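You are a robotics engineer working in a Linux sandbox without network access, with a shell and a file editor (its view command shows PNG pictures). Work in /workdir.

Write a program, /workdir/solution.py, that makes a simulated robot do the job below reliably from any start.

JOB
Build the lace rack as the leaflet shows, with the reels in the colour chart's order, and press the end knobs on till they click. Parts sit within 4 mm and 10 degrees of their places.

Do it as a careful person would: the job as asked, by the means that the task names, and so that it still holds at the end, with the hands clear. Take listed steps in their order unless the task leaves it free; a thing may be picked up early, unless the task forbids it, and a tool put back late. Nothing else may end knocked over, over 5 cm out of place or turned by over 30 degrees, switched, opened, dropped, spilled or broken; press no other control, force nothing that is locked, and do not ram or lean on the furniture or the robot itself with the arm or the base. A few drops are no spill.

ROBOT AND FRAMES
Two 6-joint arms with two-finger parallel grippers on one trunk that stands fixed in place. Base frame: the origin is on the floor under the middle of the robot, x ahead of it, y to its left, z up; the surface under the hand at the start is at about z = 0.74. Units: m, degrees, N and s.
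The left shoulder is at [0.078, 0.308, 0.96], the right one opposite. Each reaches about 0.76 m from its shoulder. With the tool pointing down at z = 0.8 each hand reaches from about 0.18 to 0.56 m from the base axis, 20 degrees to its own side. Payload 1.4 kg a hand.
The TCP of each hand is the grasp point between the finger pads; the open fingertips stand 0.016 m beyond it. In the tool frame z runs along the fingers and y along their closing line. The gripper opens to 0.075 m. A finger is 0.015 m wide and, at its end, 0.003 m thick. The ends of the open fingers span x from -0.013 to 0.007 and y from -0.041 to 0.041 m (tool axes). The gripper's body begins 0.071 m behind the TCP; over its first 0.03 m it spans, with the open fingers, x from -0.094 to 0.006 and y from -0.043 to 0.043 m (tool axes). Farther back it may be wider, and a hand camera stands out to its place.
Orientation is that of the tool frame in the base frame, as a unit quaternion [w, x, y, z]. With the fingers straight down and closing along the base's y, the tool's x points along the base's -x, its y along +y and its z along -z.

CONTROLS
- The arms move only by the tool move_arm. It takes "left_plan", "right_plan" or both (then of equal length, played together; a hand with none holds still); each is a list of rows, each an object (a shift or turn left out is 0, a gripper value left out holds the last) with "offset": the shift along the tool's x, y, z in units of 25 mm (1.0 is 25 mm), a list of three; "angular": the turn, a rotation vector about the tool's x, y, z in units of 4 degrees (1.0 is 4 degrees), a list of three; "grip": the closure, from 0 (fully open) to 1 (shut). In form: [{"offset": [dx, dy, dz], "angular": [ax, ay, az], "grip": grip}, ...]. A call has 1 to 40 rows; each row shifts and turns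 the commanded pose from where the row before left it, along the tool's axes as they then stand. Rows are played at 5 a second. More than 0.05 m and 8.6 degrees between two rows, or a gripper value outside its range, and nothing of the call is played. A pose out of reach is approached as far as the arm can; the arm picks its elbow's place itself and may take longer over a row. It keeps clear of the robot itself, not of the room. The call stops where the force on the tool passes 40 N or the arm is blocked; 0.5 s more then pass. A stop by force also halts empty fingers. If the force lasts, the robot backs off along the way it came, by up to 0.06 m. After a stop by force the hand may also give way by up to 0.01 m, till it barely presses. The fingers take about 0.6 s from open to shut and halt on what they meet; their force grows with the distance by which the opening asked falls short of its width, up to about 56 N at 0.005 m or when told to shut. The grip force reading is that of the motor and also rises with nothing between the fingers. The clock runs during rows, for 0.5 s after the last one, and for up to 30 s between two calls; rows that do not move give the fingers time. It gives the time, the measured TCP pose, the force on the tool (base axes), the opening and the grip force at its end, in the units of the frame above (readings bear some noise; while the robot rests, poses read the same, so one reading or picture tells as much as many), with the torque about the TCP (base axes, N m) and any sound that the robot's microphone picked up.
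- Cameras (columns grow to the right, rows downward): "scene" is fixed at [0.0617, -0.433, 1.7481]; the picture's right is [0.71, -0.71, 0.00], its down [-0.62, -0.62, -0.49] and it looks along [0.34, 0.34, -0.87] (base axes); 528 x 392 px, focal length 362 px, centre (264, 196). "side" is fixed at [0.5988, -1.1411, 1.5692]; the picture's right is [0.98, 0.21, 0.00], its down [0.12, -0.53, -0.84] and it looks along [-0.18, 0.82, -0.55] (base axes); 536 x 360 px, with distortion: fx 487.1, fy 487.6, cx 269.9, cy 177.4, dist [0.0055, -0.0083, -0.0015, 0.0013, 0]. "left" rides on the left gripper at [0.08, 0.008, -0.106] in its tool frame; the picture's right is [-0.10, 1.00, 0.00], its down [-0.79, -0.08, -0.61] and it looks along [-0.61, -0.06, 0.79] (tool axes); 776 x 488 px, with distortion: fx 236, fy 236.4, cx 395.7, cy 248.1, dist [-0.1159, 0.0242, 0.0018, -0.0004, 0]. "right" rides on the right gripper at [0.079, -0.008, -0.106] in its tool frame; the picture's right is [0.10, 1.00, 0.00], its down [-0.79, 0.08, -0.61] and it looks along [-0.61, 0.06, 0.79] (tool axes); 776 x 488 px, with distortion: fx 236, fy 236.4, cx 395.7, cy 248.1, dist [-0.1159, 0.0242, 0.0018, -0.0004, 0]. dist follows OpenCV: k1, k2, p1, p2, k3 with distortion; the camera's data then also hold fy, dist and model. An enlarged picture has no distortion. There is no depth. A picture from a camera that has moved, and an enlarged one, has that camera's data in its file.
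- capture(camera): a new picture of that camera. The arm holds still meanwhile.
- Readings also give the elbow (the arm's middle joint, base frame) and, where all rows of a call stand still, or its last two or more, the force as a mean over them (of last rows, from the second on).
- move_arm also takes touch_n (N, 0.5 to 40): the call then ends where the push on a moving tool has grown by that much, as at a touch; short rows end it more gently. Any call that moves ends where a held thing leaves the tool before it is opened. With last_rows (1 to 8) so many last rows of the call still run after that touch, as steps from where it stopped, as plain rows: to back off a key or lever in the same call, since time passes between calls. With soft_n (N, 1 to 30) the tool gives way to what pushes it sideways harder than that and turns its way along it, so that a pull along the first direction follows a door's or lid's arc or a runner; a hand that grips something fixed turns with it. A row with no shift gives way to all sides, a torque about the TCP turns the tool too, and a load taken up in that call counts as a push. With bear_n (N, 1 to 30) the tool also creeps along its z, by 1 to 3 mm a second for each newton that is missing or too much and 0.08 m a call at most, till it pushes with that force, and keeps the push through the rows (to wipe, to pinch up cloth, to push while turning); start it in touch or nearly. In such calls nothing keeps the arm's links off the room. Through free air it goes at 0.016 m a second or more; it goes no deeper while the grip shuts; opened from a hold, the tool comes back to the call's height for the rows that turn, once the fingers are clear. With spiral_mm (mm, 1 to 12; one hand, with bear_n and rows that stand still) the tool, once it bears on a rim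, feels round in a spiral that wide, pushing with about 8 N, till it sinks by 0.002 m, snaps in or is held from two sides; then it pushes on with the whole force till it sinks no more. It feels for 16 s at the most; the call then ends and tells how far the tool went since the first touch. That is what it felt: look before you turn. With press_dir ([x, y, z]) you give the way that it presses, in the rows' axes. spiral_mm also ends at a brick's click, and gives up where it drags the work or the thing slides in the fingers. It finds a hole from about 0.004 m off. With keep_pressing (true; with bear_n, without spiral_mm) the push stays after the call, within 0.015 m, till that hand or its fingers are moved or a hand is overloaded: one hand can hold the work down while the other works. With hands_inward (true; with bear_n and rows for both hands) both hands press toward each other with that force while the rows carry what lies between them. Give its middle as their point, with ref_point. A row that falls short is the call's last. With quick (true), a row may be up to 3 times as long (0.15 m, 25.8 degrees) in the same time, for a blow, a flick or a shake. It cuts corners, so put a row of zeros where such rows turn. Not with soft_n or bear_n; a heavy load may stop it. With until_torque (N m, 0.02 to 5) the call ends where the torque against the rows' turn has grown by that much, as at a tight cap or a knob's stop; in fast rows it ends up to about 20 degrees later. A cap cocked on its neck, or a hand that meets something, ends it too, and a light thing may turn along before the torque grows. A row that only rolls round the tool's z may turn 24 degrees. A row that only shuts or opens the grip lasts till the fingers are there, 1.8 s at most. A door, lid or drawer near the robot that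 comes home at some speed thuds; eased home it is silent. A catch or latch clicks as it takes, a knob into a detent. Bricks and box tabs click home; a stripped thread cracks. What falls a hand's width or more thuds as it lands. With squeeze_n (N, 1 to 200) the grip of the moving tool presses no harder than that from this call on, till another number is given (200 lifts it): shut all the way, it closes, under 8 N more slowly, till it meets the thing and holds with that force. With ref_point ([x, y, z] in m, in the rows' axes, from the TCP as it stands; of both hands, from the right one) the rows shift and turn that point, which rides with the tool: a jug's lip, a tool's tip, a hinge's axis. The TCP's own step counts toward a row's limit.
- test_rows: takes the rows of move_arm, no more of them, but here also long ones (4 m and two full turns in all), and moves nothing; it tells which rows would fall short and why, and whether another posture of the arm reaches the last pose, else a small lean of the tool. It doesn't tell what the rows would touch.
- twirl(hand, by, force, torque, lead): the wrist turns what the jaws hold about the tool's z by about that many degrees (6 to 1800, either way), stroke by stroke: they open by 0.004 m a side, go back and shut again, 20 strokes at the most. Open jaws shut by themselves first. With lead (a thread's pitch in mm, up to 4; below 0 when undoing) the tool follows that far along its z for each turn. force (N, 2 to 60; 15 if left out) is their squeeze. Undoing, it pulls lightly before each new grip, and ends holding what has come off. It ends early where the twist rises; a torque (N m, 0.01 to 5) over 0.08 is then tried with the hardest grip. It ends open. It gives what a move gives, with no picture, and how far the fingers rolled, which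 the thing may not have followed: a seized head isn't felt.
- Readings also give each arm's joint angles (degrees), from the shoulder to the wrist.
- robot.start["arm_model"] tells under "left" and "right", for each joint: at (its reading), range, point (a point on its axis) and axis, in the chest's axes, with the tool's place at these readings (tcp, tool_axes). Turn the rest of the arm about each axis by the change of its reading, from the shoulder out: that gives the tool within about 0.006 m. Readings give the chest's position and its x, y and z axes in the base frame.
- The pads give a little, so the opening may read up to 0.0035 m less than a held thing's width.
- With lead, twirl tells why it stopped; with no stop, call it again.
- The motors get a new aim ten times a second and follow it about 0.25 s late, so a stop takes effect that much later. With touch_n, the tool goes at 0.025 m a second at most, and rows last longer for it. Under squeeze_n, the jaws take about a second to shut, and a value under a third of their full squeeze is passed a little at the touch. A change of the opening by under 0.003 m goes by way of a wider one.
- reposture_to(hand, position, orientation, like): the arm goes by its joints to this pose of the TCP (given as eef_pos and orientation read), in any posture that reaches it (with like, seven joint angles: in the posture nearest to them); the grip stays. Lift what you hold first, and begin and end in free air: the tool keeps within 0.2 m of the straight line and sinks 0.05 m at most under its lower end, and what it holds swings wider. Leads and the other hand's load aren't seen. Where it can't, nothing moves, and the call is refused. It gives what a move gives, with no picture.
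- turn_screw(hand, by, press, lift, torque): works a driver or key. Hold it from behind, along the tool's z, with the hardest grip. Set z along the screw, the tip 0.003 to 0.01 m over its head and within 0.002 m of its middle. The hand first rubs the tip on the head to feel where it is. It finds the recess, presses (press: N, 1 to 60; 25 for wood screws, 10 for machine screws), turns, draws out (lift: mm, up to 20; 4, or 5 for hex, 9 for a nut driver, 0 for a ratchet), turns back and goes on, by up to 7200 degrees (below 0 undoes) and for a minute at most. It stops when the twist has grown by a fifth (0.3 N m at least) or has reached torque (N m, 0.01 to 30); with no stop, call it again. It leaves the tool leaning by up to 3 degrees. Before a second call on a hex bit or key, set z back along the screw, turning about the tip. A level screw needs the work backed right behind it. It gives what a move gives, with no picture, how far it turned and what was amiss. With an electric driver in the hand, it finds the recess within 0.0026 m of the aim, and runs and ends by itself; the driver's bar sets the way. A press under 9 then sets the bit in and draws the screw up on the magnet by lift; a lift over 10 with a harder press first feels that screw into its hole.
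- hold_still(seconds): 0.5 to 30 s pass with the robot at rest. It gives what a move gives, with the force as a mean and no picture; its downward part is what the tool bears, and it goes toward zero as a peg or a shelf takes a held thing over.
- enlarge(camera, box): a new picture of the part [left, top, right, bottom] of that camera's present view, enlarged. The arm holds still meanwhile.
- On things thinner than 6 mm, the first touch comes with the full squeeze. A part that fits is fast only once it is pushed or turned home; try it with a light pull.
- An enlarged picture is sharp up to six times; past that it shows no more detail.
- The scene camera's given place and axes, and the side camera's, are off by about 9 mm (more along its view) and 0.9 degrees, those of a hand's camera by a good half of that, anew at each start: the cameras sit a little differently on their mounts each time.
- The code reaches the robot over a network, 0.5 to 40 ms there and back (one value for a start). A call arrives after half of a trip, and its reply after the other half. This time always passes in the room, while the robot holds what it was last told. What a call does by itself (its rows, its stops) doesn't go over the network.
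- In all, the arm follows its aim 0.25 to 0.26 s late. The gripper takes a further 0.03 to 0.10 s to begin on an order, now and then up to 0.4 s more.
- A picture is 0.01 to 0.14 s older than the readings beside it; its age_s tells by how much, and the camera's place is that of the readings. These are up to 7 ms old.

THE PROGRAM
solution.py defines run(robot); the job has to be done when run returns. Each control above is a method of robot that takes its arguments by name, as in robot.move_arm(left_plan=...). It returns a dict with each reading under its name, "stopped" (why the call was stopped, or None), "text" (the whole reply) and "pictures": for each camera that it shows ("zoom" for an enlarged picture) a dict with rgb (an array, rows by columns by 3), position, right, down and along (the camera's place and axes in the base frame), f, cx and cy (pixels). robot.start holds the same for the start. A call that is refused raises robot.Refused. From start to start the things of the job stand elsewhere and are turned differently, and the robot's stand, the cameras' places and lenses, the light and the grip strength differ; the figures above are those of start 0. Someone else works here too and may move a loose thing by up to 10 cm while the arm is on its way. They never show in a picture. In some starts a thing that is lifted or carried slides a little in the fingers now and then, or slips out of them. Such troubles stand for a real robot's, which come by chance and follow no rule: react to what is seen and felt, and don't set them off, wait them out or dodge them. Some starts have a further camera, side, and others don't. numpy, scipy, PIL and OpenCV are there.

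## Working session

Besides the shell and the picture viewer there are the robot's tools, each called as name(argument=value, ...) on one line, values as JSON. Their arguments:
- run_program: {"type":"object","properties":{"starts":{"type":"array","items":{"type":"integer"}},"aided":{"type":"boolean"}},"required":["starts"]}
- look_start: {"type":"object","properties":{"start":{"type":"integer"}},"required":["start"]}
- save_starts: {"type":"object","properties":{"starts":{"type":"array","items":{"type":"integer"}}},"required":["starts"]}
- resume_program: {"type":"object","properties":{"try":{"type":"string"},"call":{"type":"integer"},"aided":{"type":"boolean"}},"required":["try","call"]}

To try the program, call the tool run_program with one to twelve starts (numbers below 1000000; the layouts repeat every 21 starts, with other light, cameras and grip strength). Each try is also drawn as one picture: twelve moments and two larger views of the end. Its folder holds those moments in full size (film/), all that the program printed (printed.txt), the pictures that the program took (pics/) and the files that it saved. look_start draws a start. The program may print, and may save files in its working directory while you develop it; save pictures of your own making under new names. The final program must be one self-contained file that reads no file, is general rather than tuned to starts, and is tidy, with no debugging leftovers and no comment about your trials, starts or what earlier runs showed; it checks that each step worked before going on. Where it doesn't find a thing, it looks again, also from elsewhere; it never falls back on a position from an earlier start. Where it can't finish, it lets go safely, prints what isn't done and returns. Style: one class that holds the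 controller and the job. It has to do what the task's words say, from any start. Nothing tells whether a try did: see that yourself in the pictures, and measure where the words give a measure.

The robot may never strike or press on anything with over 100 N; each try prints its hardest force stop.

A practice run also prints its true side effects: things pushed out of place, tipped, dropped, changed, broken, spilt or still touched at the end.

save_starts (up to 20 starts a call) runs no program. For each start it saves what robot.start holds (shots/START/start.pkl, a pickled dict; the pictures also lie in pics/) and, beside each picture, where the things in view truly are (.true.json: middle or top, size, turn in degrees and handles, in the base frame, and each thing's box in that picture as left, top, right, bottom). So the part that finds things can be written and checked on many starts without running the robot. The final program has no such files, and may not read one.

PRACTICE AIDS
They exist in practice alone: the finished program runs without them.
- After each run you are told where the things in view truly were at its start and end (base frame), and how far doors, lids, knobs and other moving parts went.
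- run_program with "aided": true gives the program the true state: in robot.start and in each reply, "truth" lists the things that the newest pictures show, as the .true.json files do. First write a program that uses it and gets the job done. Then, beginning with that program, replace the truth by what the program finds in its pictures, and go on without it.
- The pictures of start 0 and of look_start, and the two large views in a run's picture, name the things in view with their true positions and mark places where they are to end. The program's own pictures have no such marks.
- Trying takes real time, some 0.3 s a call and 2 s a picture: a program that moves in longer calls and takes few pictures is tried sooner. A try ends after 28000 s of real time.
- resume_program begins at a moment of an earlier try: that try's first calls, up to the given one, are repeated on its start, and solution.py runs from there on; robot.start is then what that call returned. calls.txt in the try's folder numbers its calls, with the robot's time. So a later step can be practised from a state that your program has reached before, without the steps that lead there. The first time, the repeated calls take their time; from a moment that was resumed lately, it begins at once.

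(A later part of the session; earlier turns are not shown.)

```bash
cd /workdir/dev; cat src/10_geom.py
```

```text
"""Builds the lace rack with two soft arms and their hand cameras.

One Kalman filter holds the errors of the arms and cameras and the pose of every part. Parts are found
by colour and measured by fitting their edges. Each part is measured against its place, in one picture,
just before it goes in, and is looked at again afterwards.

The rack's own axes: x runs along the rods to their tips, y toward the high step, z up.
"""
from contextlib import contextmanager, suppress
from functools import lru_cache
from types import SimpleNamespace

import cv2
import numpy as np
from scipy.optimize import linear_sum_assignment
from scipy.sparse import coo_matrix
from scipy.sparse.csgraph import dijkstra
from scipy.spatial import ConvexHull

MM, DEG = 0.001, np.pi / 180
X, Y, Z = np.eye(3)
inv, norm = np.linalg.inv, np.linalg.norm
TABLE, SWELL = 0.74, 0.15 * MM

# The rack, as the leaflet and the colour chart show it: rods from low to high, reels from the upright out.
CHART = (('red', 'orange', 'yellow', 'green'), ('teal', 'blue', 'purple', 'pink'), ('black', 'white', 'brown', 'grey'))
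REELS = [colour for row in CHART for colour in row]
RODS = ['low rod', 'middle rod', 'high rod']
KNOBS = ['first knob', 'second knob', 'third knob']
PLATE, WALL, SLOT = 12 * MM, 34 * MM, -47.7 * MM
HOLES = np.array([[0, -75, 68], [0, 0, 103], [0, 75, 138]]) * MM
CRADLES = {'reel tray': np.array([(x, y, 36) for x in (-82.5, -27.5, 27.5, 82.5) for y in (-90, 0, 90)]) * MM,
           'rod tray': np.array([(4, y, 24) for y in (-55, 0, 55)]) * MM}
BOARD_HALF, ROD_HALF, HEAD, REEL_HALF, KNOB_HALF = np.array([14, 65.5, 17, 9, 10.5]) * MM

# Colours beside the table's: log red / green, log blue / green, log brightness.
TINTS = {'slate': (-0.07, 0.12, -1.0), 'walnut': (0.24, -0.15, -0.75), 'oak': (0.19, -0.2, -0.65),
         'brass': (0.18, -0.55, -0.4), 'red': (0.74, 0.05, -0.8), 'orange': (0.5, -0.34, -0.42),
         'yellow': (0.13, -0.83, -0.38), 'green': (-0.48, -0.22, -0.8), 'teal': (-0.67, 0.15, -0.67),
         'blue': (-0.27, 0.6, -0.75), 'purple': (0.25, 0.62, -0.74), 'pink': (0.44, 0.31, -0.3),
         'black': (-0.04, 0.06, -1.06), 'white': (-0.02, 0.09, 0.11), 'brown': (0.24, -0.13, -0.95),
         'grey': (-0.03, 0.09, -0.29)}
FINISH = {'base': ['slate', 'walnut'], 'upright': ['oak'], **dict.fromkeys(RODS, ['brass']),
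          **dict.fromkeys(KNOBS, ['walnut']), **{reel: [reel] for reel in REELS},
          'reel tray': ['oak'] + REELS, 'rod tray': ['oak', 'brass']}

# The arms: each joint's axis and the link that follows it, its range, stiffness and lag from friction.
SIDE, OTHER = {'left': 1, 'right': -1}, {'left': 'right', 'right': 'left'}
AXES = (Z, Y, Y, Y, X, Z)
LINKS = np.array([[20, 0, 0], [0, 0, 264], [-60, 0, 245], [0, 0, 74], [0, 0, 166.3], [44, 0, 0]]) * MM
LOWEST, HIGHEST = np.array([[-100, -60, 24, -84, -84, -114], [100, 110, 160, 84, 84, 114]]) * DEG
STIFFNESS = np.array([80, 80, 80, 10, 10, 10.])
LAG = np.array([0.28, 0.72, 0.5, 0.42, 0.45, 0.31]) * DEG
OPEN, SPARE = 75 * MM, 8 * MM

# Balls that cover the forearm and the wrist, in the axes of each joint's link.
BALL, BALLS = 36 * MM, {2: [(-60, 0, 110), (-60, 0, 180), (-60, 0, 245)], 3: [(0, 0, 40), (-35, 0, 70), (-70, 0, 70)],
                        4: [(0, 0, 0), (0, 0, 35)]}

# Places of the base (x, y, yaw) at which the left hand reaches all rods' heads and the right hand their tips.
STATIONS = np.array([[370, 70, -97], [390, 40, -98], [410, 10, -104], [410, -10, -105]]) * [MM, MM, DEG]


class Trouble(Exception):
    """A step did not work."""


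# ---------------------------------------------------------------- poses and kinematics

def unit(v):
    return v / np.maximum(norm(v, axis=-1, keepdims=True), 1e-12)


def pose(place=(0, 0, 0), turn=(0, 0, 0)):
    """The 4 x 4 pose with this place and this rotation vector or matrix."""
    turn = np.asarray(turn, float)
    out = np.eye(4)
    out[:3, :3] = turn if turn.ndim == 2 else cv2.Rodrigues(turn)[0]
    out[:3, 3] = place
    return out


def spin(axis, degrees):
    return pose(turn=axis * degrees * DEG)


def nudge(step):
    return pose(step[:3], step[3:])


def gap(a, b):
    """The shift and turn, in a's axes, that take pose a to pose b."""
    step = inv(a) @ b
    return np.r_[step[:3, 3], cv2.Rodrigues(step[:3, :3])[0].ravel()]


def apply(frame, points):
    return points @ frame[:3, :3].T + frame[:3, 3]


def skew(v):
    return np.array([[0, -v[2], v[1]], [v[2], 0, -v[0]], [-v[1], v[0], 0]])


def seen_from(child):
    """The matrix that turns a small motion of a frame into that of a child fixed in it."""
    back = child[:3, :3].T
    out = np.zeros((6, 6))
    out[:3, :3] = out[3:, 3:] = back
    out[:3, 3:] = -back @ skew(child[:3, 3])
    return out


def heading(frame):
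    """The direction of a frame's x axis on the table, in degrees."""
    return np.arctan2(frame[1, 0], frame[0, 0]) / DEG


def downward(place, yaw=0, tilt=0):
    """The tool pointing down, and by tilt toward the direction yaw, with its camera trailing."""
    return pose(place) @ spin(Z, yaw) @ spin(Y, 180 - tilt)


def spread(shift, turn):
    """Standard deviations of a pose, given in mm and degrees."""
    return np.r_[np.broadcast_to(shift, 3) * MM, np.broadcast_to(turn, 3) * DEG]


def forward(hand, joints):
    """The tool's pose, and how it moves in its own axes with each joint."""
    turn, place = np.eye(3), np.array([0.06, 0.3 * SIDE[hand], 0.96])
    axes, pivots = np.zeros((2, 6, 3))
    for i in range(6):
        axes[i], pivots[i] = turn @ AXES[i], place
        turn = turn @ cv2.Rodrigues(AXES[i] * joints[i])[0]
        place = place + turn @ LINKS[i]
    return pose(place, turn), np.c_[np.cross(axes, place - pivots) @ turn, axes @ turn].T


def inverse(hand, tool):
    """The joint angles for a tool pose; the elbow comes out straight where the pose is too far."""
    x, y, z = apply(tool, -LINKS[4] - LINKS[5]) - [0.06, 0.3 * SIDE[hand], 0.96]
    azimuth = np.arctan2(y, x)
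    turn = cv2.Rodrigues(-Z * azimuth)[0] @ tool[:3, :3]
    pitch = np.arctan2(-turn[0, 2], -turn[2, 2]) + np.pi
    out, up = np.hypot(x, y) - LINKS[0, 0] - LINKS[3, 2] * np.sin(pitch), z - LINKS[3, 2] * np.cos(pitch)
    upper, fore = norm(LINKS[1]), norm(LINKS[2])
    bend = np.arccos(np.clip((out ** 2 + up ** 2 - upper ** 2 - fore ** 2) / (2 * upper * fore), -1, 1))
    shoulder = np.arctan2(out, up) - np.arctan2(fore * np.sin(bend), upper + fore * np.cos(bend))
    elbow = bend + np.arctan2(-LINKS[2, 0], LINKS[2, 2])
    return np.array([azimuth, shoulder, elbow, pitch - shoulder - elbow,
                     -np.arcsin(np.clip(turn[1, 2], -1, 1)), np.arctan2(turn[1, 0], turn[1, 1])])


def limbs(hand, tool):
    """The middles of the balls round an arm whose tool has this pose."""
    frame, middles = pose((0.06, 0.3 * SIDE[hand], 0.96)), []
    for i, angle in enumerate(inverse(hand, tool)[:5]):
        frame = frame @ pose(LINKS[i - 1] if i else 0, AXES[i] * angle)
        middles += [apply(frame, np.array(ball) * MM) for ball in BALLS.get(i, ())]
    return np.array(middles)


def leeway(joints):
    """The degrees left to the nearest end of a joint's range."""
    return np.minimum(joints - LOWEST, HIGHEST - joints).min() / DEG


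def eased(count):
    """Fractions of a way that start and end gently."""
    return np.sin(np.arange(1, count + 1) / count * np.pi / 2) ** 2


# ---------------------------------------------------------------- shapes (sizes in mm)
# An edge sample is a row: place, tangent, the normals of its two faces, 1 if it only shows as an outline,
# and the number of its edge.
# A solid is a convex body, given by its planes.

def straight(a, b, one, other, count, outline=1):
    a, b = np.asarray(a, float), np.asarray(b, float)
    along = (np.arange(count)[:, None] + 0.5) / count
    return np.c_[(a + along * (b - a)) * MM, np.tile(np.r_[unit(b - a), unit(one), unit(other), outline], (count, 1))]


def circle(x, radius, one, other, count=24, outline=1, at=(0, 0, 0)):
    """A ring round the x axis; the faces' normals are given as (axial, radial)."""
    angle = np.arange(count) * 2 * np.pi / count
    out = np.c_[0 * angle, np.cos(angle), np.sin(angle)]
    faces = [unit(axial * X + radial * out) for axial, radial in (one, other)]
    return np.c_[(x * X + radius * out) * MM + at, np.cross(X, out), faces[0], faces[1], np.full(count, outline)]


def flanks(start, end, radius, count, eye):
    """The two outlines of a cylinder round the x axis."""
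    distance = max(np.hypot(eye[1], eye[2]) / MM, 1e-6)
    angles = np.arctan2(eye[2], eye[1]) + np.array([1, -1]) * np.arccos(min(radius / distance, 1))
    rows = []
    for angle in angles:
        out = np.array([0, np.cos(angle), np.sin(angle)])
        face = out + 0.1 * unit(eye) * np.sign(distance - 1.2 * radius)
        rows.append(straight(start * X + radius * out, end * X + radius * out, face, face, count, 0))
    return rows


def solid(points):
    planes = np.unique(ConvexHull(np.asarray(points) * MM).equations.round(5), axis=0)
    return np.resize(planes, (18, 4))


def moved(solids, frame):
    """The solids of a body that stands at this pose."""
    return solids @ inv(frame)


def box(xs, ys, zs):
    return solid([(x, y, z) for x in xs for y in ys for z in zs])


def drum(start, end, radius):
    angles = np.arange(12) * np.pi / 6
    return solid([(x, radius * np.cos(a), radius * np.sin(a)) for x in (start, end) for a in angles])


def lattice(xs, ys, zs):
    return np.stack(np.meshgrid(xs, ys, zs, indexing='ij'), -1).reshape(-1, 3) * MM


def hoops(xs, radius, count=8):
    return np.vstack([circle(x, radius, (1, 0), (1, 0), count)[:, :3] for x in xs])


def numbered(edges, first=0):
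    return np.vstack([np.c_[edge, np.full(len(edge), first + i)] for i, edge in enumerate(edges)] + [np.zeros((0, 14))])


def shape(edges, solids, skin, cylinders=(), weight=0.0, middle=(0, 0, 0), contents=()):
    """A part's model: edge samples, solids, points on its skin, cylinders, weight in N, centre of mass."""
    return SimpleNamespace(edges=numbered(edges), solids=np.array(solids), skin=skin, cylinders=cylinders,
                           weight=weight, middle=np.array(middle) * MM, filled=np.array(solids + list(contents)))


def rim(length, width):
    """Points round a rectangle on the table, given by its half sizes."""
    return np.vstack([lattice((-length, length), np.linspace(-width, width, 15), [0]),
                      lattice(np.linspace(-length, length, 13)[1:-1], (-width, width), [0])])


def base_shape():
    slot, edges, solids = SLOT / MM, [], [box((-92.5, 92.5), (-128, 128), (0, 12))]
    for side in (1, -1):
        for out, along, half, length, count in ((side * X, Y, 92.5, 124, 24), (side * Y, X, 128, 88, 18)):
            for inset, z, one, other in ((2, 12, Z, Z + out), (0, 10, Z + out, out), (0, 2, out, out - Z),
                                         (2, 0, out - Z, -Z)):
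                mid = out * (half - inset) + z * Z
                edges.append(straight(mid - length * along, mid + length * along, one, other, count))
        out, end = side * X, side * Y
        for half, z, one, other, outline, length in ((26.2, 34, out, Z, 1, 124), (26.2, 12, out, out, 0, 124),
                                                     (14.5, 32, Z - out, -out, 1, 112),
                                                     (16.5, 34, Z, Z - out, 1, 112)):
            x = slot + side * half
            edges.append(straight((x, -length, z), (x, length, z), one, other, 20, outline))
        edges += [straight((slot - 26, side * 125, 34), (slot + 26, side * 125, 34), end, Z, 6),
                  straight((slot - 26, side * 125, 12), (slot + 26, side * 125, 12), end, end, 6, 0),
                  straight((slot - 14, side * 113.5, 32), (slot + 14, side * 113.5, 32), Z - end, -end, 4)]
        edges += [straight((slot + side * 26.2, k * 125, 12), (slot + side * 26.2, k * 125, 34), out, k * Y, 4)
                  for k in (1, -1)]
        solids += [box((slot + side * 14.5, slot + side * 26.2), (-125, 125), (0, 34)),
                   box((slot - 15, slot + 15), (side * 113.5, side * 125), (0, 34))]
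    return shape(edges, solids, rim(92.5, 128))


def upright_shape():
    def corner(y, z, start):
        return [(y + 20 * np.cos(a), z + 20 * np.sin(a)) for a in np.linspace(start, start - 90, 4) * DEG]

    outline = ([(-112.5, 0)] + corner(-92.5, 78, 180) + [(-37.5, 98)] + corner(-17.5, 113, 180) + [(37.5, 133)]
               + corner(57.5, 148, 180) + corner(92.5, 148, 90) + [(112.5, 0), (-112.5, 0)])
    edges = []
    for side in (1, -1):
        for (y0, z0), (y1, z1) in zip(outline, outline[1:]):
            edges.append(straight((side * 14, y0, z0), (side * 14, y1, z1), side * X, np.array([0, z0 - z1, y1 - y0]),
                                  int(np.hypot(y1 - y0, z1 - z0) / 7) + 1))
        edges += [circle(side * 14, 5.5, (side, 0), (side, 0), 16, 0, hole) for hole in HOLES]
    steps = ([(-112.5, 0), (-37.5, 0), (-37.5, 98)] + corner(-92.5, 78, 180),
             [(-37.5, 0), (37.5, 0), (37.5, 133)] + corner(-17.5, 113, 180),
             [(37.5, 0), (112.5, 0)] + corner(57.5, 148, 180) + corner(92.5, 148, 90))
    solids = [solid([(x, y, z) for x in (-14, 14) for y, z in step]) for step in steps]
    return shape(edges, solids, lattice((-14, 14), np.linspace(-112.5, 112.5, 12), (0, 45, 90)), (), 4.3, (0, 13, 70))


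def turned(profile, count, creases=()):
    """The rings and cylinders of a turned part, from the corners (x, radius) of its profile."""
    faces = [(-1, 0)] + [(r0 - r1, x1 - x0) for (x0, r0), (x1, r1) in zip(profile, profile[1:])] + [(1, 0)]
    rings = [circle(x, r, faces[i], faces[i + 1], count, i not in creases) for i, (x, r) in enumerate(profile)]
    return rings, [(x0, x1, r0, int((x1 - x0) / 5) + 4) for (x0, r0), (x1, r1) in zip(profile, profile[1:])
                   if r0 == r1 and x1 - x0 > 3]


def rod_shape():
    edges, cylinders = turned([(-65.5, 7.9), (-63.5, 9.9), (-49.5, 9.9), (-48.5, 8.9), (-48.5, 3.9), (63.7, 3.9),
                               (65.5, 2.5)], 20)
    return shape(edges[:4] + edges[5:], [drum(-65.5, -48.5, 10), drum(-48.5, 65.5, 4)],
                 np.vstack([hoops((-65, -49), 10), hoops(np.linspace(-40, 65, 8), 4, 4)]), cylinders, 0.9, (-26, 0, 0))


def reel_shape():
    edges, cylinders = turned([(-9, 29), (-7.8, 29), (-7.8, 27.6), (7.8, 27.6), (7.8, 29), (9, 29)], 40)
    for side in (1, -1):
        face = (side, 0)
        edges += [circle(side * 9, 13.5, face, face, 20, 0), circle(side * 9, 7, face, (0, -1), 16)]
    return shape(edges[:2] + edges[4:], [drum(-9, 9, 27)], hoops((-9, 9), 29, 12), cylinders, 0.3)


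def tray_shape(length, width, rails, cradles, content, marks):
    """A board of these half sizes with rails, and with a content's solids and some of its edges in each cradle."""
    edges = [np.c_[mark[:, :3] + cradle, mark[:, 3:]] for cradle in cradles for mark in marks]
< truncated lines 317-406 >
...* y + p1 * (square + 2 * y * y)) + view.cy
    height, width = view.rgb.shape[:2]
    inside = (points[..., 2] > 0.02) & (square < 5) & (u > 2) & (u < width - 3) & (v > 2) & (v < height - 3)
    return np.where(inside[..., None], np.stack([u, v], -1), -1)


def steps_across(view, pixels, normals, reach):
    """For each pixel the four strongest colour steps along its normal: their offsets and weights."""
    stride = 2.0 ** max(-1, np.ceil(np.log2(reach / 24)))
    if stride not in view.blurred:
        view.blurred[stride] = cv2.GaussianBlur(np.sqrt(view.rgb.astype(np.float32) + 8), (0, 0), max(0.7, stride))
    offsets = np.arange(-reach - 2 * stride, reach + 2.1 * stride, stride)
    across = pixels[:, None] + offsets[:, None] * normals[:, None]
    profile = 0
    for aside in (-3 * stride, 0, 3 * stride):
        grid = (across + aside * (normals[:, None, ::-1] * [1, -1])).astype(np.float32)
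        profile = profile + cv2.remap(view.blurred[stride], grid[..., 0], grid[..., 1], cv2.INTER_LINEAR,
                                      borderMode=cv2.BORDER_REPLICATE) / 3
    slope = norm(profile[:, 4:] - profile[:, :-4], axis=2) / 2
    peaks = np.where((slope[:, 1:-1] > slope[:, :-2]) & (slope[:, 1:-1] >= slope[:, 2:]), slope[:, 1:-1], 0)
    rows, best = np.arange(len(pixels))[:, None], np.argsort(-peaks, 1)[:, :4]
    before, top, after = (slope[rows, best + k] for k in range(3))
    fine = np.clip(0.5 * (before - after) / np.minimum(before - 2 * top + after, -1e-6), -0.5, 0.5)
    strength = peaks[rows, best]
    weights = strength ** 2 / (strength ** 2 + 0.15 ** 2) * np.sqrt(strength / (strength[:, :1] + 1e-6))
    return offsets[best + 3] + stride * fine, weights


def fit_steps(rates, offsets, weights, centre, start, widths):
    """Robust least squares: rates @ z meets one offset of each row, with z a unit normal about centre."""
    z = start
    for width in widths:
        likely = weights * np.exp(-0.5 * ((offsets - (rates @ z)[:, None]) / width) ** 2)
        share = likely / (likely.sum(1, keepdims=True) + 0.1) / (2 * width) ** 2
        information = rates.T @ (rates * share.sum(1)[:, None])
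        z = np.linalg.solve(information + np.eye(len(z)), rates.T @ (share * offsets).sum(1) + centre)
    return SimpleNamespace(z=z, information=information, support=likely.max(1),
                           score=likely.max(1).sum() - 0.5 * np.sum((z - centre) ** 2))


def fit_edges(view, model, placed, prior, solids, rng):
    """Moves a model, placed in the camera's axes with this covariance, onto the picture's edges.

    A seventh unknown is how much thicker the part looks than its model, so that this is not taken for nearness.
    """
    root, z, reach = np.linalg.cholesky(prior), np.zeros(7), None
    own = model.filled + [0, 0, 0, 0.7 * MM]
    while True:
        frame = placed @ nudge(root @ z[:6])
        eye = inv(frame)[:3, 3]
        edges = np.vstack([model.edges, numbered([e for each in model.cylinders for e in flanks(*each, eye)], 1000)])
        sight = eye - edges[:, :3]
        one, other = (edges[:, 6:9] * sight).sum(1) > 0, (edges[:, 9:12] * sight).sum(1) > 0
        edges = edges[(one | other) & ((edges[:, 12] == 0) | (one != other))]
        swell = unit(edges[:, 6:9] + edges[:, 9:12]) * SWELL
        points = apply(frame, edges[:, :3] + z[6] * swell)
        pixels, ahead = project(view, points), project(view, points + 1e-5 * edges[:, 3:6] @ frame[:3, :3].T)
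        shown = (pixels[:, 0] > 0) & (ahead[:, 0] > 0)
        if solids is not None:
            shown &= ~hidden(edges[:, :3], eye, own) & ~hidden(apply(frame, edges[:, :3]), np.zeros(3), solids)
        if shown.sum() < 10:
            return None
        edges, points, pixels = edges[shown], points[shown], pixels[shown]
        normals = unit(ahead[shown] - pixels)[:, ::-1] * [1, -1]
        pull = np.stack([((project(view, points + 1e-6 * axis) - pixels) * normals).sum(1) * 1e6
                         for axis in frame[:3, :3].T], 1).clip(-1e5, 1e5)
        rates = np.c_[np.c_[pull, np.cross(edges[:, :3], pull)] @ root, (pull * swell[shown]).sum(1)]
        finest = max(0.6, 0.15 * MM * view.fx / np.median(points[:, 2]))
        reach = reach or np.clip(3 * np.percentile(norm(rates, axis=1), 80), 8 * finest, 90)
        offsets, weights = steps_across(view, pixels, normals, reach)
        trials = rng.normal(size=(500, 7)) * rng.uniform(0.3, 1.4, (500, 1))
        farthest = np.abs(trials @ rates.T).max(1, keepdims=True)
        trials *= np.minimum(1, rng.uniform(0.2, 0.9, (500, 1)) * reach / farthest)
        misses = offsets[::2] - (trials @ rates[::2].T)[..., None]
        starts = [np.zeros(7), *trials[np.argsort(-(weights[::2] / (1 + (8 * misses / reach) ** 2)).max(2).sum(1))[:6]]]
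        widths = np.geomspace(max(reach / 5, 1.4 * finest), max(reach / 16, finest), 7)
        fit = max((fit_steps(rates, offsets, weights, -z, start, widths) for start in starts), key=lambda f: f.score)
        if reach <= 4 * finest:
            break
        z, reach = z + fit.z, max(reach / 2.5, 4 * finest)
    # Each edge may lie a little off the model as a whole, so that thin parts tell little about their distance.
    slack = np.c_[2 * rates[:, 6], (edges[:, 13:] == np.unique(edges[:, 13])) * (SWELL * view.fx / points[:, 2:])]
    none = np.zeros(slack.shape[1])
    fit = fit_steps(np.c_[rates, slack], offsets, weights, np.r_[-z, none], np.r_[fit.z, none], [finest] * 3)
    fat = (z[6] + fit.z[6] + 2 * fit.z[7]) * SWELL / MM  # dev
    z, both, back = (z + fit.z[:7])[:6], fit.information, inv(root)
    information = both[:6, :6] - both[:6, 6:] @ np.linalg.solve(both[6:, 6:] + np.eye(len(none) + 1), both[6:, :6])
    return SimpleNamespace(pose=placed @ nudge(root @ z), information=back.T @ information @ back, pull=back.T @ z,
                           surprise=norm(z), support=fit.support.mean(), count=len(pixels),
                           debug=(pixels, fit.support, edges[:, 13], slack @ fit.z[7:] * points[:, 2] / view.fx / MM, fat))


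def tints(rgb):
    logs = np.log(rgb.astype(np.float32) + 4)
    return np.stack([logs[..., 0] - logs[..., 1], logs[..., 2] - logs[..., 1], logs.mean(-1)], -1)


def likeness(seen, colours):
    """How surely each pixel has one of these colours rather than the table's, from 0 to 1."""
    alike = 0
    for colour in colours:
        tint = np.array(TINTS[colour], np.float32)
        play = 0.05 + 0.22 * norm(tint[:2])
        alike = np.maximum(alike, np.exp(-0.5 * np.square((seen - tint) / np.float32([play, play, 0.3])).sum(-1)))
    table = np.exp(-0.5 * np.square((seen - np.float32([0, 0, -0.15])) / np.float32([0.04, 0.04, 0.3])).sum(-1))
    return alike / (alike + table + 0.1)


def on_table(spot):
    """The pose of a spot (x, y, yaw) on the table."""
    return pose((spot[0], spot[1], TABLE), Z * spot[2])


def above(frame, height):
    """A part's pose lifted by so much; next to the robot's deck it is also drawn out from under that."""
    return pose(height * (Z + X * np.clip((0.25 - frame[0, 3]) / 0.04, 0, 1))) @ frame


def approach(frame, grasp, height):
    """The tool's pose so high over a grasp on a part, with the part still midway between the fingers' planes."""
    tool, lift = frame @ grasp, above(frame, height)[:3, 3] - frame[:3, 3]
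    return pose(lift - tool[:3, 1] * (lift @ tool[:3, 1])) @ tool


def opening(width):
    """How wide the fingers open to take a thing of this width."""
    return min(width + 20 * MM, 2.8 * width, OPEN)


def turns(name):
    """The turns that leave a part as it is."""
    if name in ('base', 'upright'):
        return [np.eye(4)]
    rolls = [spin(X, angle) for angle in range(0, 360, 10)]
    return rolls + [spin(Z, 180) @ roll for roll in rolls if name in REELS]


SLANTING_HOLD = pose(np.array([-2, 0, 2.5]) * MM) @ spin(Y, 132) @ pose(-11.5 * MM * Z)


def holds(name):
    """The tool's poses in a part's axes for carrying it, best first, with the widths in mm between the fingers."""
    if name == 'base':
        return [(downward((SLOT, 0, WALL - MM), yaw, tilt), 53) for tilt in (0, 15, -15, 25) for yaw in (90, -90)]
    if name == 'upright':
        return [(downward((0, 10 * MM, 121 * MM), 90, tilt), 28) for tilt in (15, 28, 40)]
    if name in RODS:
        return [(downward((13 * MM, 0, high * MM), 180, tilt), 8) for high, tilt in ((9, -20), (9, -10), (12.5, -10))]
    if name in REELS:
        return [(downward(28 * MM * Z, 90) @ pose(3 * MM * X), 18), (spin(Y, 125) @ pose(-14 * MM * Z), 58)]
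    across = [spin(Y, 90 + lean) @ pose(-11.5 * MM * Z)
              for lean in (0, -20, -35, -45, 20, 38, 90, -90, 65, -65, 115, -115)]
    across += [SLANTING_HOLD, spin(Z, 180) @ SLANTING_HOLD]
    return [(hold, 22) for hold in across] + [(spin(Z, 90) @ pose(-11.5 * MM * Z), 21)]


def pressing_holds(frame):
    """The hold for pressing on a knob that has this pose: one for a knob that stands, one for a knob that lies."""
    return [(pose(-14 * MM * X) @ spin(Y, 123) if abs(frame[2, 0]) > 0.7 else SLANTING_HOLD, 22)]


def rests(name, fallen=False):
    """The ways in which a part may lie, the one in which it is laid out first."""
    if name in RODS:
        return [pose(24 * MM * Z), pose(7 * MM * Z) @ spin(Y, 3)]
    if name in REELS:
        return [pose(height * MM * Z) @ spin(Y, angle)
                for height, angle in ((34, 0), (9, 90), (22, 90), (20, 63), (30, 35))]
    if name in KNOBS:
        return [pose(KNOB_HALF * Z) @ spin(Y, angle) for angle in (90, 0, -90)[:2 + fallen]]
    return [np.eye(4)]


def likely_spots(name, rest, view, count, rng):
    """The spots at which a part's silhouette best covers its colour in a picture, with their scores."""
    solids, corners = moved(SHAPES[name].filled, rest), apply(rest, SHAPES[name].edges[:, :3])
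    size = np.ptp(corners, axis=0).max()
    margin = np.clip(size / 12, 8 * MM, 18 * MM)
    cloud = rng.uniform(corners.min(0) - margin, corners.max(0) + margin, (6000, 3))
    depth = distance(cloud, solids)
    probes = np.stack([cloud[depth < -MM][:48], cloud[(depth > margin / 3) & (depth < margin)][:48]], 1).reshape(-1, 3)
    eyes = [[0.35 * np.array([np.cos(a) * np.cos(e), np.sin(a) * np.cos(e), np.sin(e)])
             for e in np.arange(5, 90, 10) * DEG] for a in np.arange(0, 360, 15) * DEG]
    covered = np.array([[hidden(3 * probes - 2 * eye, eye, solids) for eye in row] for row in eyes])
    chart = np.where(view.free, likeness(view.tints, FINISH[name]), -1)

    def sample(points):
        pixels = np.rint(project(view, apply(inv(view.camera), points))).astype(int)
        return np.where(pixels[..., 0] > 0, chart[pixels[..., 1], pixels[..., 0]], -1)

    def score(spots, used):
        place = np.c_[spots[:, :2], np.full(len(spots), TABLE)]
        flat = np.exp(1j * spots[:, 2:]) * (probes[:used, 0] + 1j * probes[:used, 1])
        values = sample(place[:, None] + np.stack([flat.real, flat.imag, 0 * flat.real + probes[:used, 2]], -1))
        eye = unit(view.camera[:3, 3] - place)
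        around = np.rint((np.arctan2(eye[:, 1], eye[:, 0]) - spots[:, 2]) / (15 * DEG)).astype(int) % 24
        inside = covered[around, (np.arcsin(eye[:, 2]) / (10 * DEG)).astype(int).clip(0, 8), :used]
        inside, outside = inside & (values >= 0), ~inside & (values >= 0)
        return ((values * inside).sum(1) / (inside.sum(1) + 0.1 * used)
                - ((values * outside).sum(1) + 0.01 * used) / (outside.sum(1) + 0.03 * used))

    grid = lattice(np.arange(120, 780, 4), np.arange(-720, 780, 4), [TABLE / MM + corners[:, 2].mean() / MM])
    grid = grid[norm(grid[:, :2] - view.camera[:2, 3], axis=1) < 0.42]
    middle = sample(grid)
    best = np.argsort(-middle * rng.uniform(0.4, 1, len(grid)))[:min(1500, (middle > 0.4).sum())]
    yaws = np.arange(0, 360, 360 if abs(rest[2, 0]) > 0.9 else 6 if size > 0.1 else 20) * DEG
    spots = np.c_[np.repeat(grid[best, :2], len(yaws), 0), np.tile(yaws, len(best))]
    for used, kept in ((12, 8000), (32, 2500), (96, 1000)):
        spots = spots[np.argsort(-score(spots, used))[:kept]]
    found = []
    while len(spots) and len(found) < count:
        spot, scale = spots[0], np.array([margin, margin, 3 * margin / size]) / 2
        for shrink in (1, 0.5, 0.25):
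            near = np.vstack([spot, spot + rng.normal(size=(80, 3)) * scale * shrink])
            scores = score(near, 96)
            spot = near[np.argmax(scores)]
        found.append((scores.max(), spot))
        other_way = np.cos(spots[:, 2] - spots[0, 2]) < 0.7 if size > 0.1 else False
        spots = spots[(norm(spots[:, :2] - spots[0, :2], axis=1) > max(size / 4, 25 * MM)) | other_way]
    return found


# ---------------------------------------------------------------- the base's way over the table

def spot_of(frame):
    return np.r_[frame[:2, 3], heading(frame) * DEG]


def room_round_base(spots, points):
    """How far the nearest of these points is from the base's rim, at each spot of the base."""
    local = (points[:, 0] - spots[..., :1] + 1j * (points[:, 1] - spots[..., 1:2])) * np.exp(-1j * spots[..., 2:])
    return np.maximum(np.abs(local.real) - 92.5 * MM, np.abs(local.imag) - 128 * MM).min(-1, initial=1)


def plan_slide(start, fixed, movable, edge):
    """The spots that lead the base to a station: clear of the edge, of fixed points, and if it can of movable ones."""
    def apart(spot):
        miss = spots - spot
        return np.hypot(norm(miss[..., :2], axis=-1), 0.25 * np.sin(miss[..., 2] / 2)) / (10 * MM)

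    spots = lattice(np.arange(260, 660, 10), np.arange(-200, 250, 10), np.arange(-180, 180, 7.5)) * [1, 1, DEG / MM]
    size = (40, 45, 48)
    rooms = [np.concatenate([room_round_base(some, points) for some in np.split(spots, 40)])
             for points in (fixed, movable)]
    far = spots[:, 0] + np.abs(np.cos(spots[:, 2])) * 92.5 * MM + np.abs(np.sin(spots[:, 2])) * 128 * MM
    toll = (1 + (np.maximum(25 * MM - rooms[0], 0) / (5 * MM)) ** 2 + 2.0 * (rooms[1] < 20 * MM)
            + (np.maximum(max(0.33, edge + 0.1) - spots[:, 0], 0) / (10 * MM)) ** 2
            + np.maximum(far - 0.57, 0) / (20 * MM))
    cells = np.arange(len(spots))
    steps = np.rint(lattice((-1, 0, 1), (-1, 0, 1), (-1, 0, 1))[:13] / MM).astype(int)
    ends = [np.ravel_multi_index(np.unravel_index(cells, size) + step[:, None], size, ('clip', 'clip', 'wrap'))
            for step in steps]
    costs = [norm(step * [1, 1, 1.6]) * (toll + toll[end]) / 2 for step, end in zip(steps, ends)]
    first = int(np.argmin(apart(start)))
    graph = coo_matrix((np.concatenate(costs), (np.tile(cells, 13), np.concatenate(ends))), (len(cells),) * 2)
    cost, before = dijkstra(graph, False, first, True)
    cost += 6 * np.min([apart(station) for station in STATIONS], 0) ** 2 + 8 * toll
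    cost[first] -= 25
    way = [int(np.argmin(cost))]
    while way[-1] != first:
        way.append(before[way[-1]])
    return np.vstack([start, spots[way[-2::-1]] if len(way) > 1 else spots[:0]])
```

```bash
cd /workdir/dev; grep -n "candidate\|pic 18\|STEP\|nowhere\|trouble" /workdir/runs/039_start269/trace.txt | sed -n '/second knob/,$p' | tail -150 | head -120 | cut -c1-170
```

```text
2456: 1538 908   candidate second knob 0.9956 [181.4 -72.7   1.9]
2457: 1538 908   candidate second knob 0.9617 [ 306.7 -202.7  -50.4]
2458: 1538 908   candidate second knob 0.7578 [ 264.4 -194.7   31.2]
2485: 1554 916   candidate second knob 1.6877 [ 779.8 -340.1  108.5]
2486: 1554 916   candidate second knob 1.4258 [ 686.2 -367.4  109. ]
2487: 1554 916   candidate second knob 1.4247 [ 777.5 -340.4   11.2]
2488: 1554 916   candidate second knob 1.3143 [ 599.4 -245.    10.9]
2489: 1554 916   candidate second knob 1.2979 [ 602.6 -250.     8. ]
2490: 1554 916   candidate second knob 1.2845 [ 660.2 -191.4    8.8]
2491: 1554 916   candidate second knob 1.1528 [ 606.5 -256.8  -18.8]
2492: 1554 916   candidate second knob 1.1175 [ 679.2 -233.6   43.6]
2493: 1554 916   candidate second knob 1.1019 [ 685.  -390.2  -10.7]
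2494: 1554 916   candidate second knob 1.0963 [ 677.  -177.9    3. ]
2495: 1554 916   candidate second knob 1.0848 [ 648.9 -239.3   12.2]
2496: 1554 916   candidate second knob 1.0475 [ 718.5 -289.8   -0.2]
2521: 1575 926   candidate second knob 1.5185 [684.9  81.7 148.1]
2522: 1575 926   candidate second knob 1.4954 [640.2 251.7  75.2]
2523: 1575 926   candidate second knob 1.3941 [635.8 252.5  27.1]
2524: 1575 926   candidate second knob 1.3894 [627.9 108.6 -60.6]
2525: 1575 926   candidate second knob 1.3470 [627.7 113.1  18.8]
2526: 1575 926   candidate second knob 1.2839 [675.5  87.3 -97.4]
2527: 1575 926   candidate second knob 1.2108 [664.2  96.1 -27.4]
2528: 1575 926   candidate second knob 1.2071 [702.9 304.3   8.9]
2529: 1575 926   candidate second knob 1.1404 [648.4 260.7  13.2]
2530: 1575 926   candidate second knob 1.1374 [628. 112. -60.]
2531: 1575 926   candidate second knob 1.1014 [689.4 313.7 -28. ]
2532: 1575 926   candidate second knob 0.9619 [ 627.6  261.  -123.7]
2557: 1596 936   candidate second knob 1.5309 [ 600.4 -248.4  117.2]
2558: 1596 936   candidate second knob 1.5097 [ 599.1 -246.5   -8.8]
2559: 1596 936   candidate second knob 1.4091 [ 767.4 -354.1  115. ]
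2560: 1596 936   candidate second knob 1.3921 [ 601.1 -246.6  -16.8]
2561: 1596 936   candidate second knob 1.2641 [ 667.1 -207.6  -44.4]
2562: 1596 936   candidate second knob 1.2279 [ 684.9 -374.5  -38.3]
2563: 1596 936   candidate second knob 1.2255 [ 607.9 -250.7   50.6]
2564: 1596 936   candidate second knob 1.1913 [ 753.3 -364.    46.7]
2565: 1596 936   candidate second knob 1.1314 [ 769.3 -351.5  133.1]
2566: 1596 936   candidate second knob 1.1190 [ 638.4 -225.4  -76.1]
2567: 1596 936   candidate second knob 1.0904 [ 667.3 -210.7  -78.9]
2568: 1596 936   candidate second knob 0.9282 [ 638.2 -247.5   45.1]
2569: 1596 936 TROUBLE the second knob the second knob is nowhere to be seen
2570: 1596 936 STEP the second knob
2597: 1615 944   candidate second knob 1.2205 [ 508.7 -225.  -164.2]
2598: 1615 944   candidate second knob 1.0727 [ 180.   -67.1 -101.8]
2599: 1615 944   candidate second knob 1.0492 [ 182.8  -66.9 -135.3]
2600: 1615 944   candidate second knob 1.0381 [188.7 -69.7 -21.3]
2601: 1615 944   candidate second knob 0.9942 [ 268.9 -203.7   55.7]
2602: 1615 944   candidate second knob 0.9887 [183.2 -68.5 168.8]
2603: 1615 944   candidate second knob 0.9795 [182.8 -66.6  -6.1]
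2604: 1615 944   candidate second knob 0.9041 [ 260.8 -303.3  -84.5]
2605: 1615 944   candidate second knob 0.7479 [ 464.4 -211.6   27.9]
2606: 1615 944   candidate second knob 0.7471 [ 506.5 -213.6 -152.7]
2607: 1615 944   candidate second knob 0.7170 [ 259.6 -301.5   26.4]
2608: 1615 944   candidate second knob 0.6801 [188.3 -69.2 -44.6]
2635: 1634 954   candidate second knob 1.4630 [628.8 114.2 -32.9]
2636: 1634 954   candidate second knob 1.4279 [ 684.8   72.6 -178. ]
2637: 1634 954   candidate second knob 1.4199 [635.3 258.5  61.1]
2638: 1634 954   candidate second knob 1.4132 [685.4 103.4 -46.8]
2639: 1634 954   candidate second knob 1.4030 [635.4 259.3 -51.7]
2640: 1634 954   candidate second knob 1.3268 [685.   72.2 170.6]
2641: 1634 954   candidate second knob 1.2538 [637.8 262.1 152.8]
2642: 1634 954   candidate second knob 1.2032 [699.4 337.3 -28.9]
2643: 1634 954   candidate second knob 1.2010 [698.4 332.9 -78. ]
2644: 1634 954   candidate second knob 1.1688 [627.6 113.   16.3]
2645: 1634 954   candidate second knob 1.1512 [309.9 757.6 101.8]
2646: 1634 954   candidate second knob 0.9961 [211.1 761.5 -35.2]
2671: 1653 962   candidate second knob 1.4583 [632.4 115.5 -70.7]
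2672: 1653 962   candidate second knob 1.4143 [633.4 122.1 -90.7]
2673: 1653 962   candidate second knob 1.3950 [702.1 133.6 -27.3]
2674: 1653 962   candidate second knob 1.3793 [684.2  80.  -68.6]
2675: 1653 962   candidate second knob 1.3657 [700.2 105.3 -70.6]
2676: 1653 962   candidate second knob 1.3186 [722.6 365.5  43.3]
2677: 1653 962   candidate second knob 1.3101 [696.6 327.3  74.2]
2678: 1653 962   candidate second knob 1.1763 [634.9 254.1   9. ]
2679: 1653 962   candidate second knob 1.1535 [ 708.3  288.1 -159.5]
2680: 1653 962   candidate second knob 1.1471 [683.6  80.5 -56.4]
2681: 1653 962   candidate second knob 1.1245 [706.3 256.1  83.6]
2682: 1653 962   candidate second knob 1.0797 [649.2 277.5 142.5]
2710: 1672 972   candidate second knob 1.4533 [ 184.7  -68.3 -105.7]
2711: 1672 972   candidate second knob 1.4191 [ 601.4 -251.2  106.8]
2712: 1672 972   candidate second knob 1.2453 [ 768.8 -393.2    8.2]
2713: 1672 972   candidate second knob 1.2434 [ 602.3 -250.3   26.2]
2714: 1672 972   candidate second knob 1.1966 [ 761.5 -392.9  -93.6]
2715: 1672 972   candidate second knob 1.1832 [ 663.2 -233.2   31.6]
2716: 1672 972   candidate second knob 1.1716 [ 686.6 -392.4   26.5]
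2717: 1672 972   candidate second knob 1.1667 [ 611.  -248.7   64.8]
2718: 1672 972   candidate second knob 1.1358 [ 796.3 -337.9   84.1]
2719: 1672 972   candidate second knob 1.1130 [ 764.9 -389.3   -8.8]
2720: 1672 972   candidate second knob 1.1109 [ 607.  -252.6   25.1]
2721: 1672 972   candidate second knob 1.0263 [ 726.9 -216.2   33.7]
2751: 1693 980   candidate second knob 1.5328 [180.9 -66.1  86.6]
2752: 1693 980   candidate second knob 1.3989 [180.9 -66.   86.6]
2753: 1693 980   candidate second knob 1.2110 [180.5 -64.8   0.9]
2754: 1693 980   candidate second knob 1.1998 [369.4 229.7 -72.9]
2755: 1693 980   candidate second knob 1.1673 [ 500.1 -213.3  -34.4]
2756: 1693 980   candidate second knob 1.1415 [357.  175.9 -53.8]
2757: 1693 980   candidate second knob 1.0575 [ 309.5 -203.4  -43.7]
2758: 1693 980   candidate second knob 1.0547 [371.8 228.8 164.3]
2759: 1693 980   candidate second knob 1.0210 [ 315.6 -206.3   -8.4]
2760: 1693 980   candidate second knob 0.9584 [ 358.   177.2 -115.8]
2761: 1693 980   candidate second knob 0.9497 [179.7 -66.4  22.4]
2762: 1693 980   candidate second knob 0.8321 [191.  -70.4 115.2]
2787: 1713 990   candidate second knob 1.5103 [ 643.7  249.2 -125.6]
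2788: 1713 990   candidate second knob 1.4778 [643.7 247.4   8.5]
2789: 1713 990   candidate second knob 1.3845 [631.1 106.5  29.8]
2790: 1713 990   candidate second knob 1.3746 [634.9 253.6 -26.9]
2791: 1713 990   candidate second knob 1.3683 [ 688.7  214.7 -140.1]
2792: 1713 990   candidate second knob 1.3471 [628.4 113.7 -23.6]
2793: 1713 990   candidate second knob 1.2916 [ 675.8   87.6 -109.6]
2794: 1713 990   candidate second knob 1.2772 [ 631.   110.9 -117.9]
2795: 1713 990   candidate second knob 1.2546 [646.  259.6 -47.2]
2796: 1713 990   candidate second knob 1.2282 [702.5 305.2  63.3]
2797: 1713 990   candidate second knob 1.1949 [688.  314.8 -49.9]
2798: 1713 990   candidate second knob 1.1820 [ 628.3  110.8 -175.7]
2824: 1730 998   candidate second knob 1.5152 [546.7 -16.8   5.7]
2825: 1730 998   candidate second knob 1.4083 [630.3 107.5 -54.1]
2826: 1730 998   candidate second knob 1.3796 [ 684.8   91.3 -106.3]
2827: 1730 998   candidate second knob 1.3761 [632.3 118.8 -73.2]
2828: 1730 998   candidate second knob 1.3465 [626.5 100.4 -31.8]
2829: 1730 998   candidate second knob 1.3369 [630.8  95.5  16.1]
2830: 1730 998   candidate second knob 1.2961 [685.8 117.7 124.1]
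```

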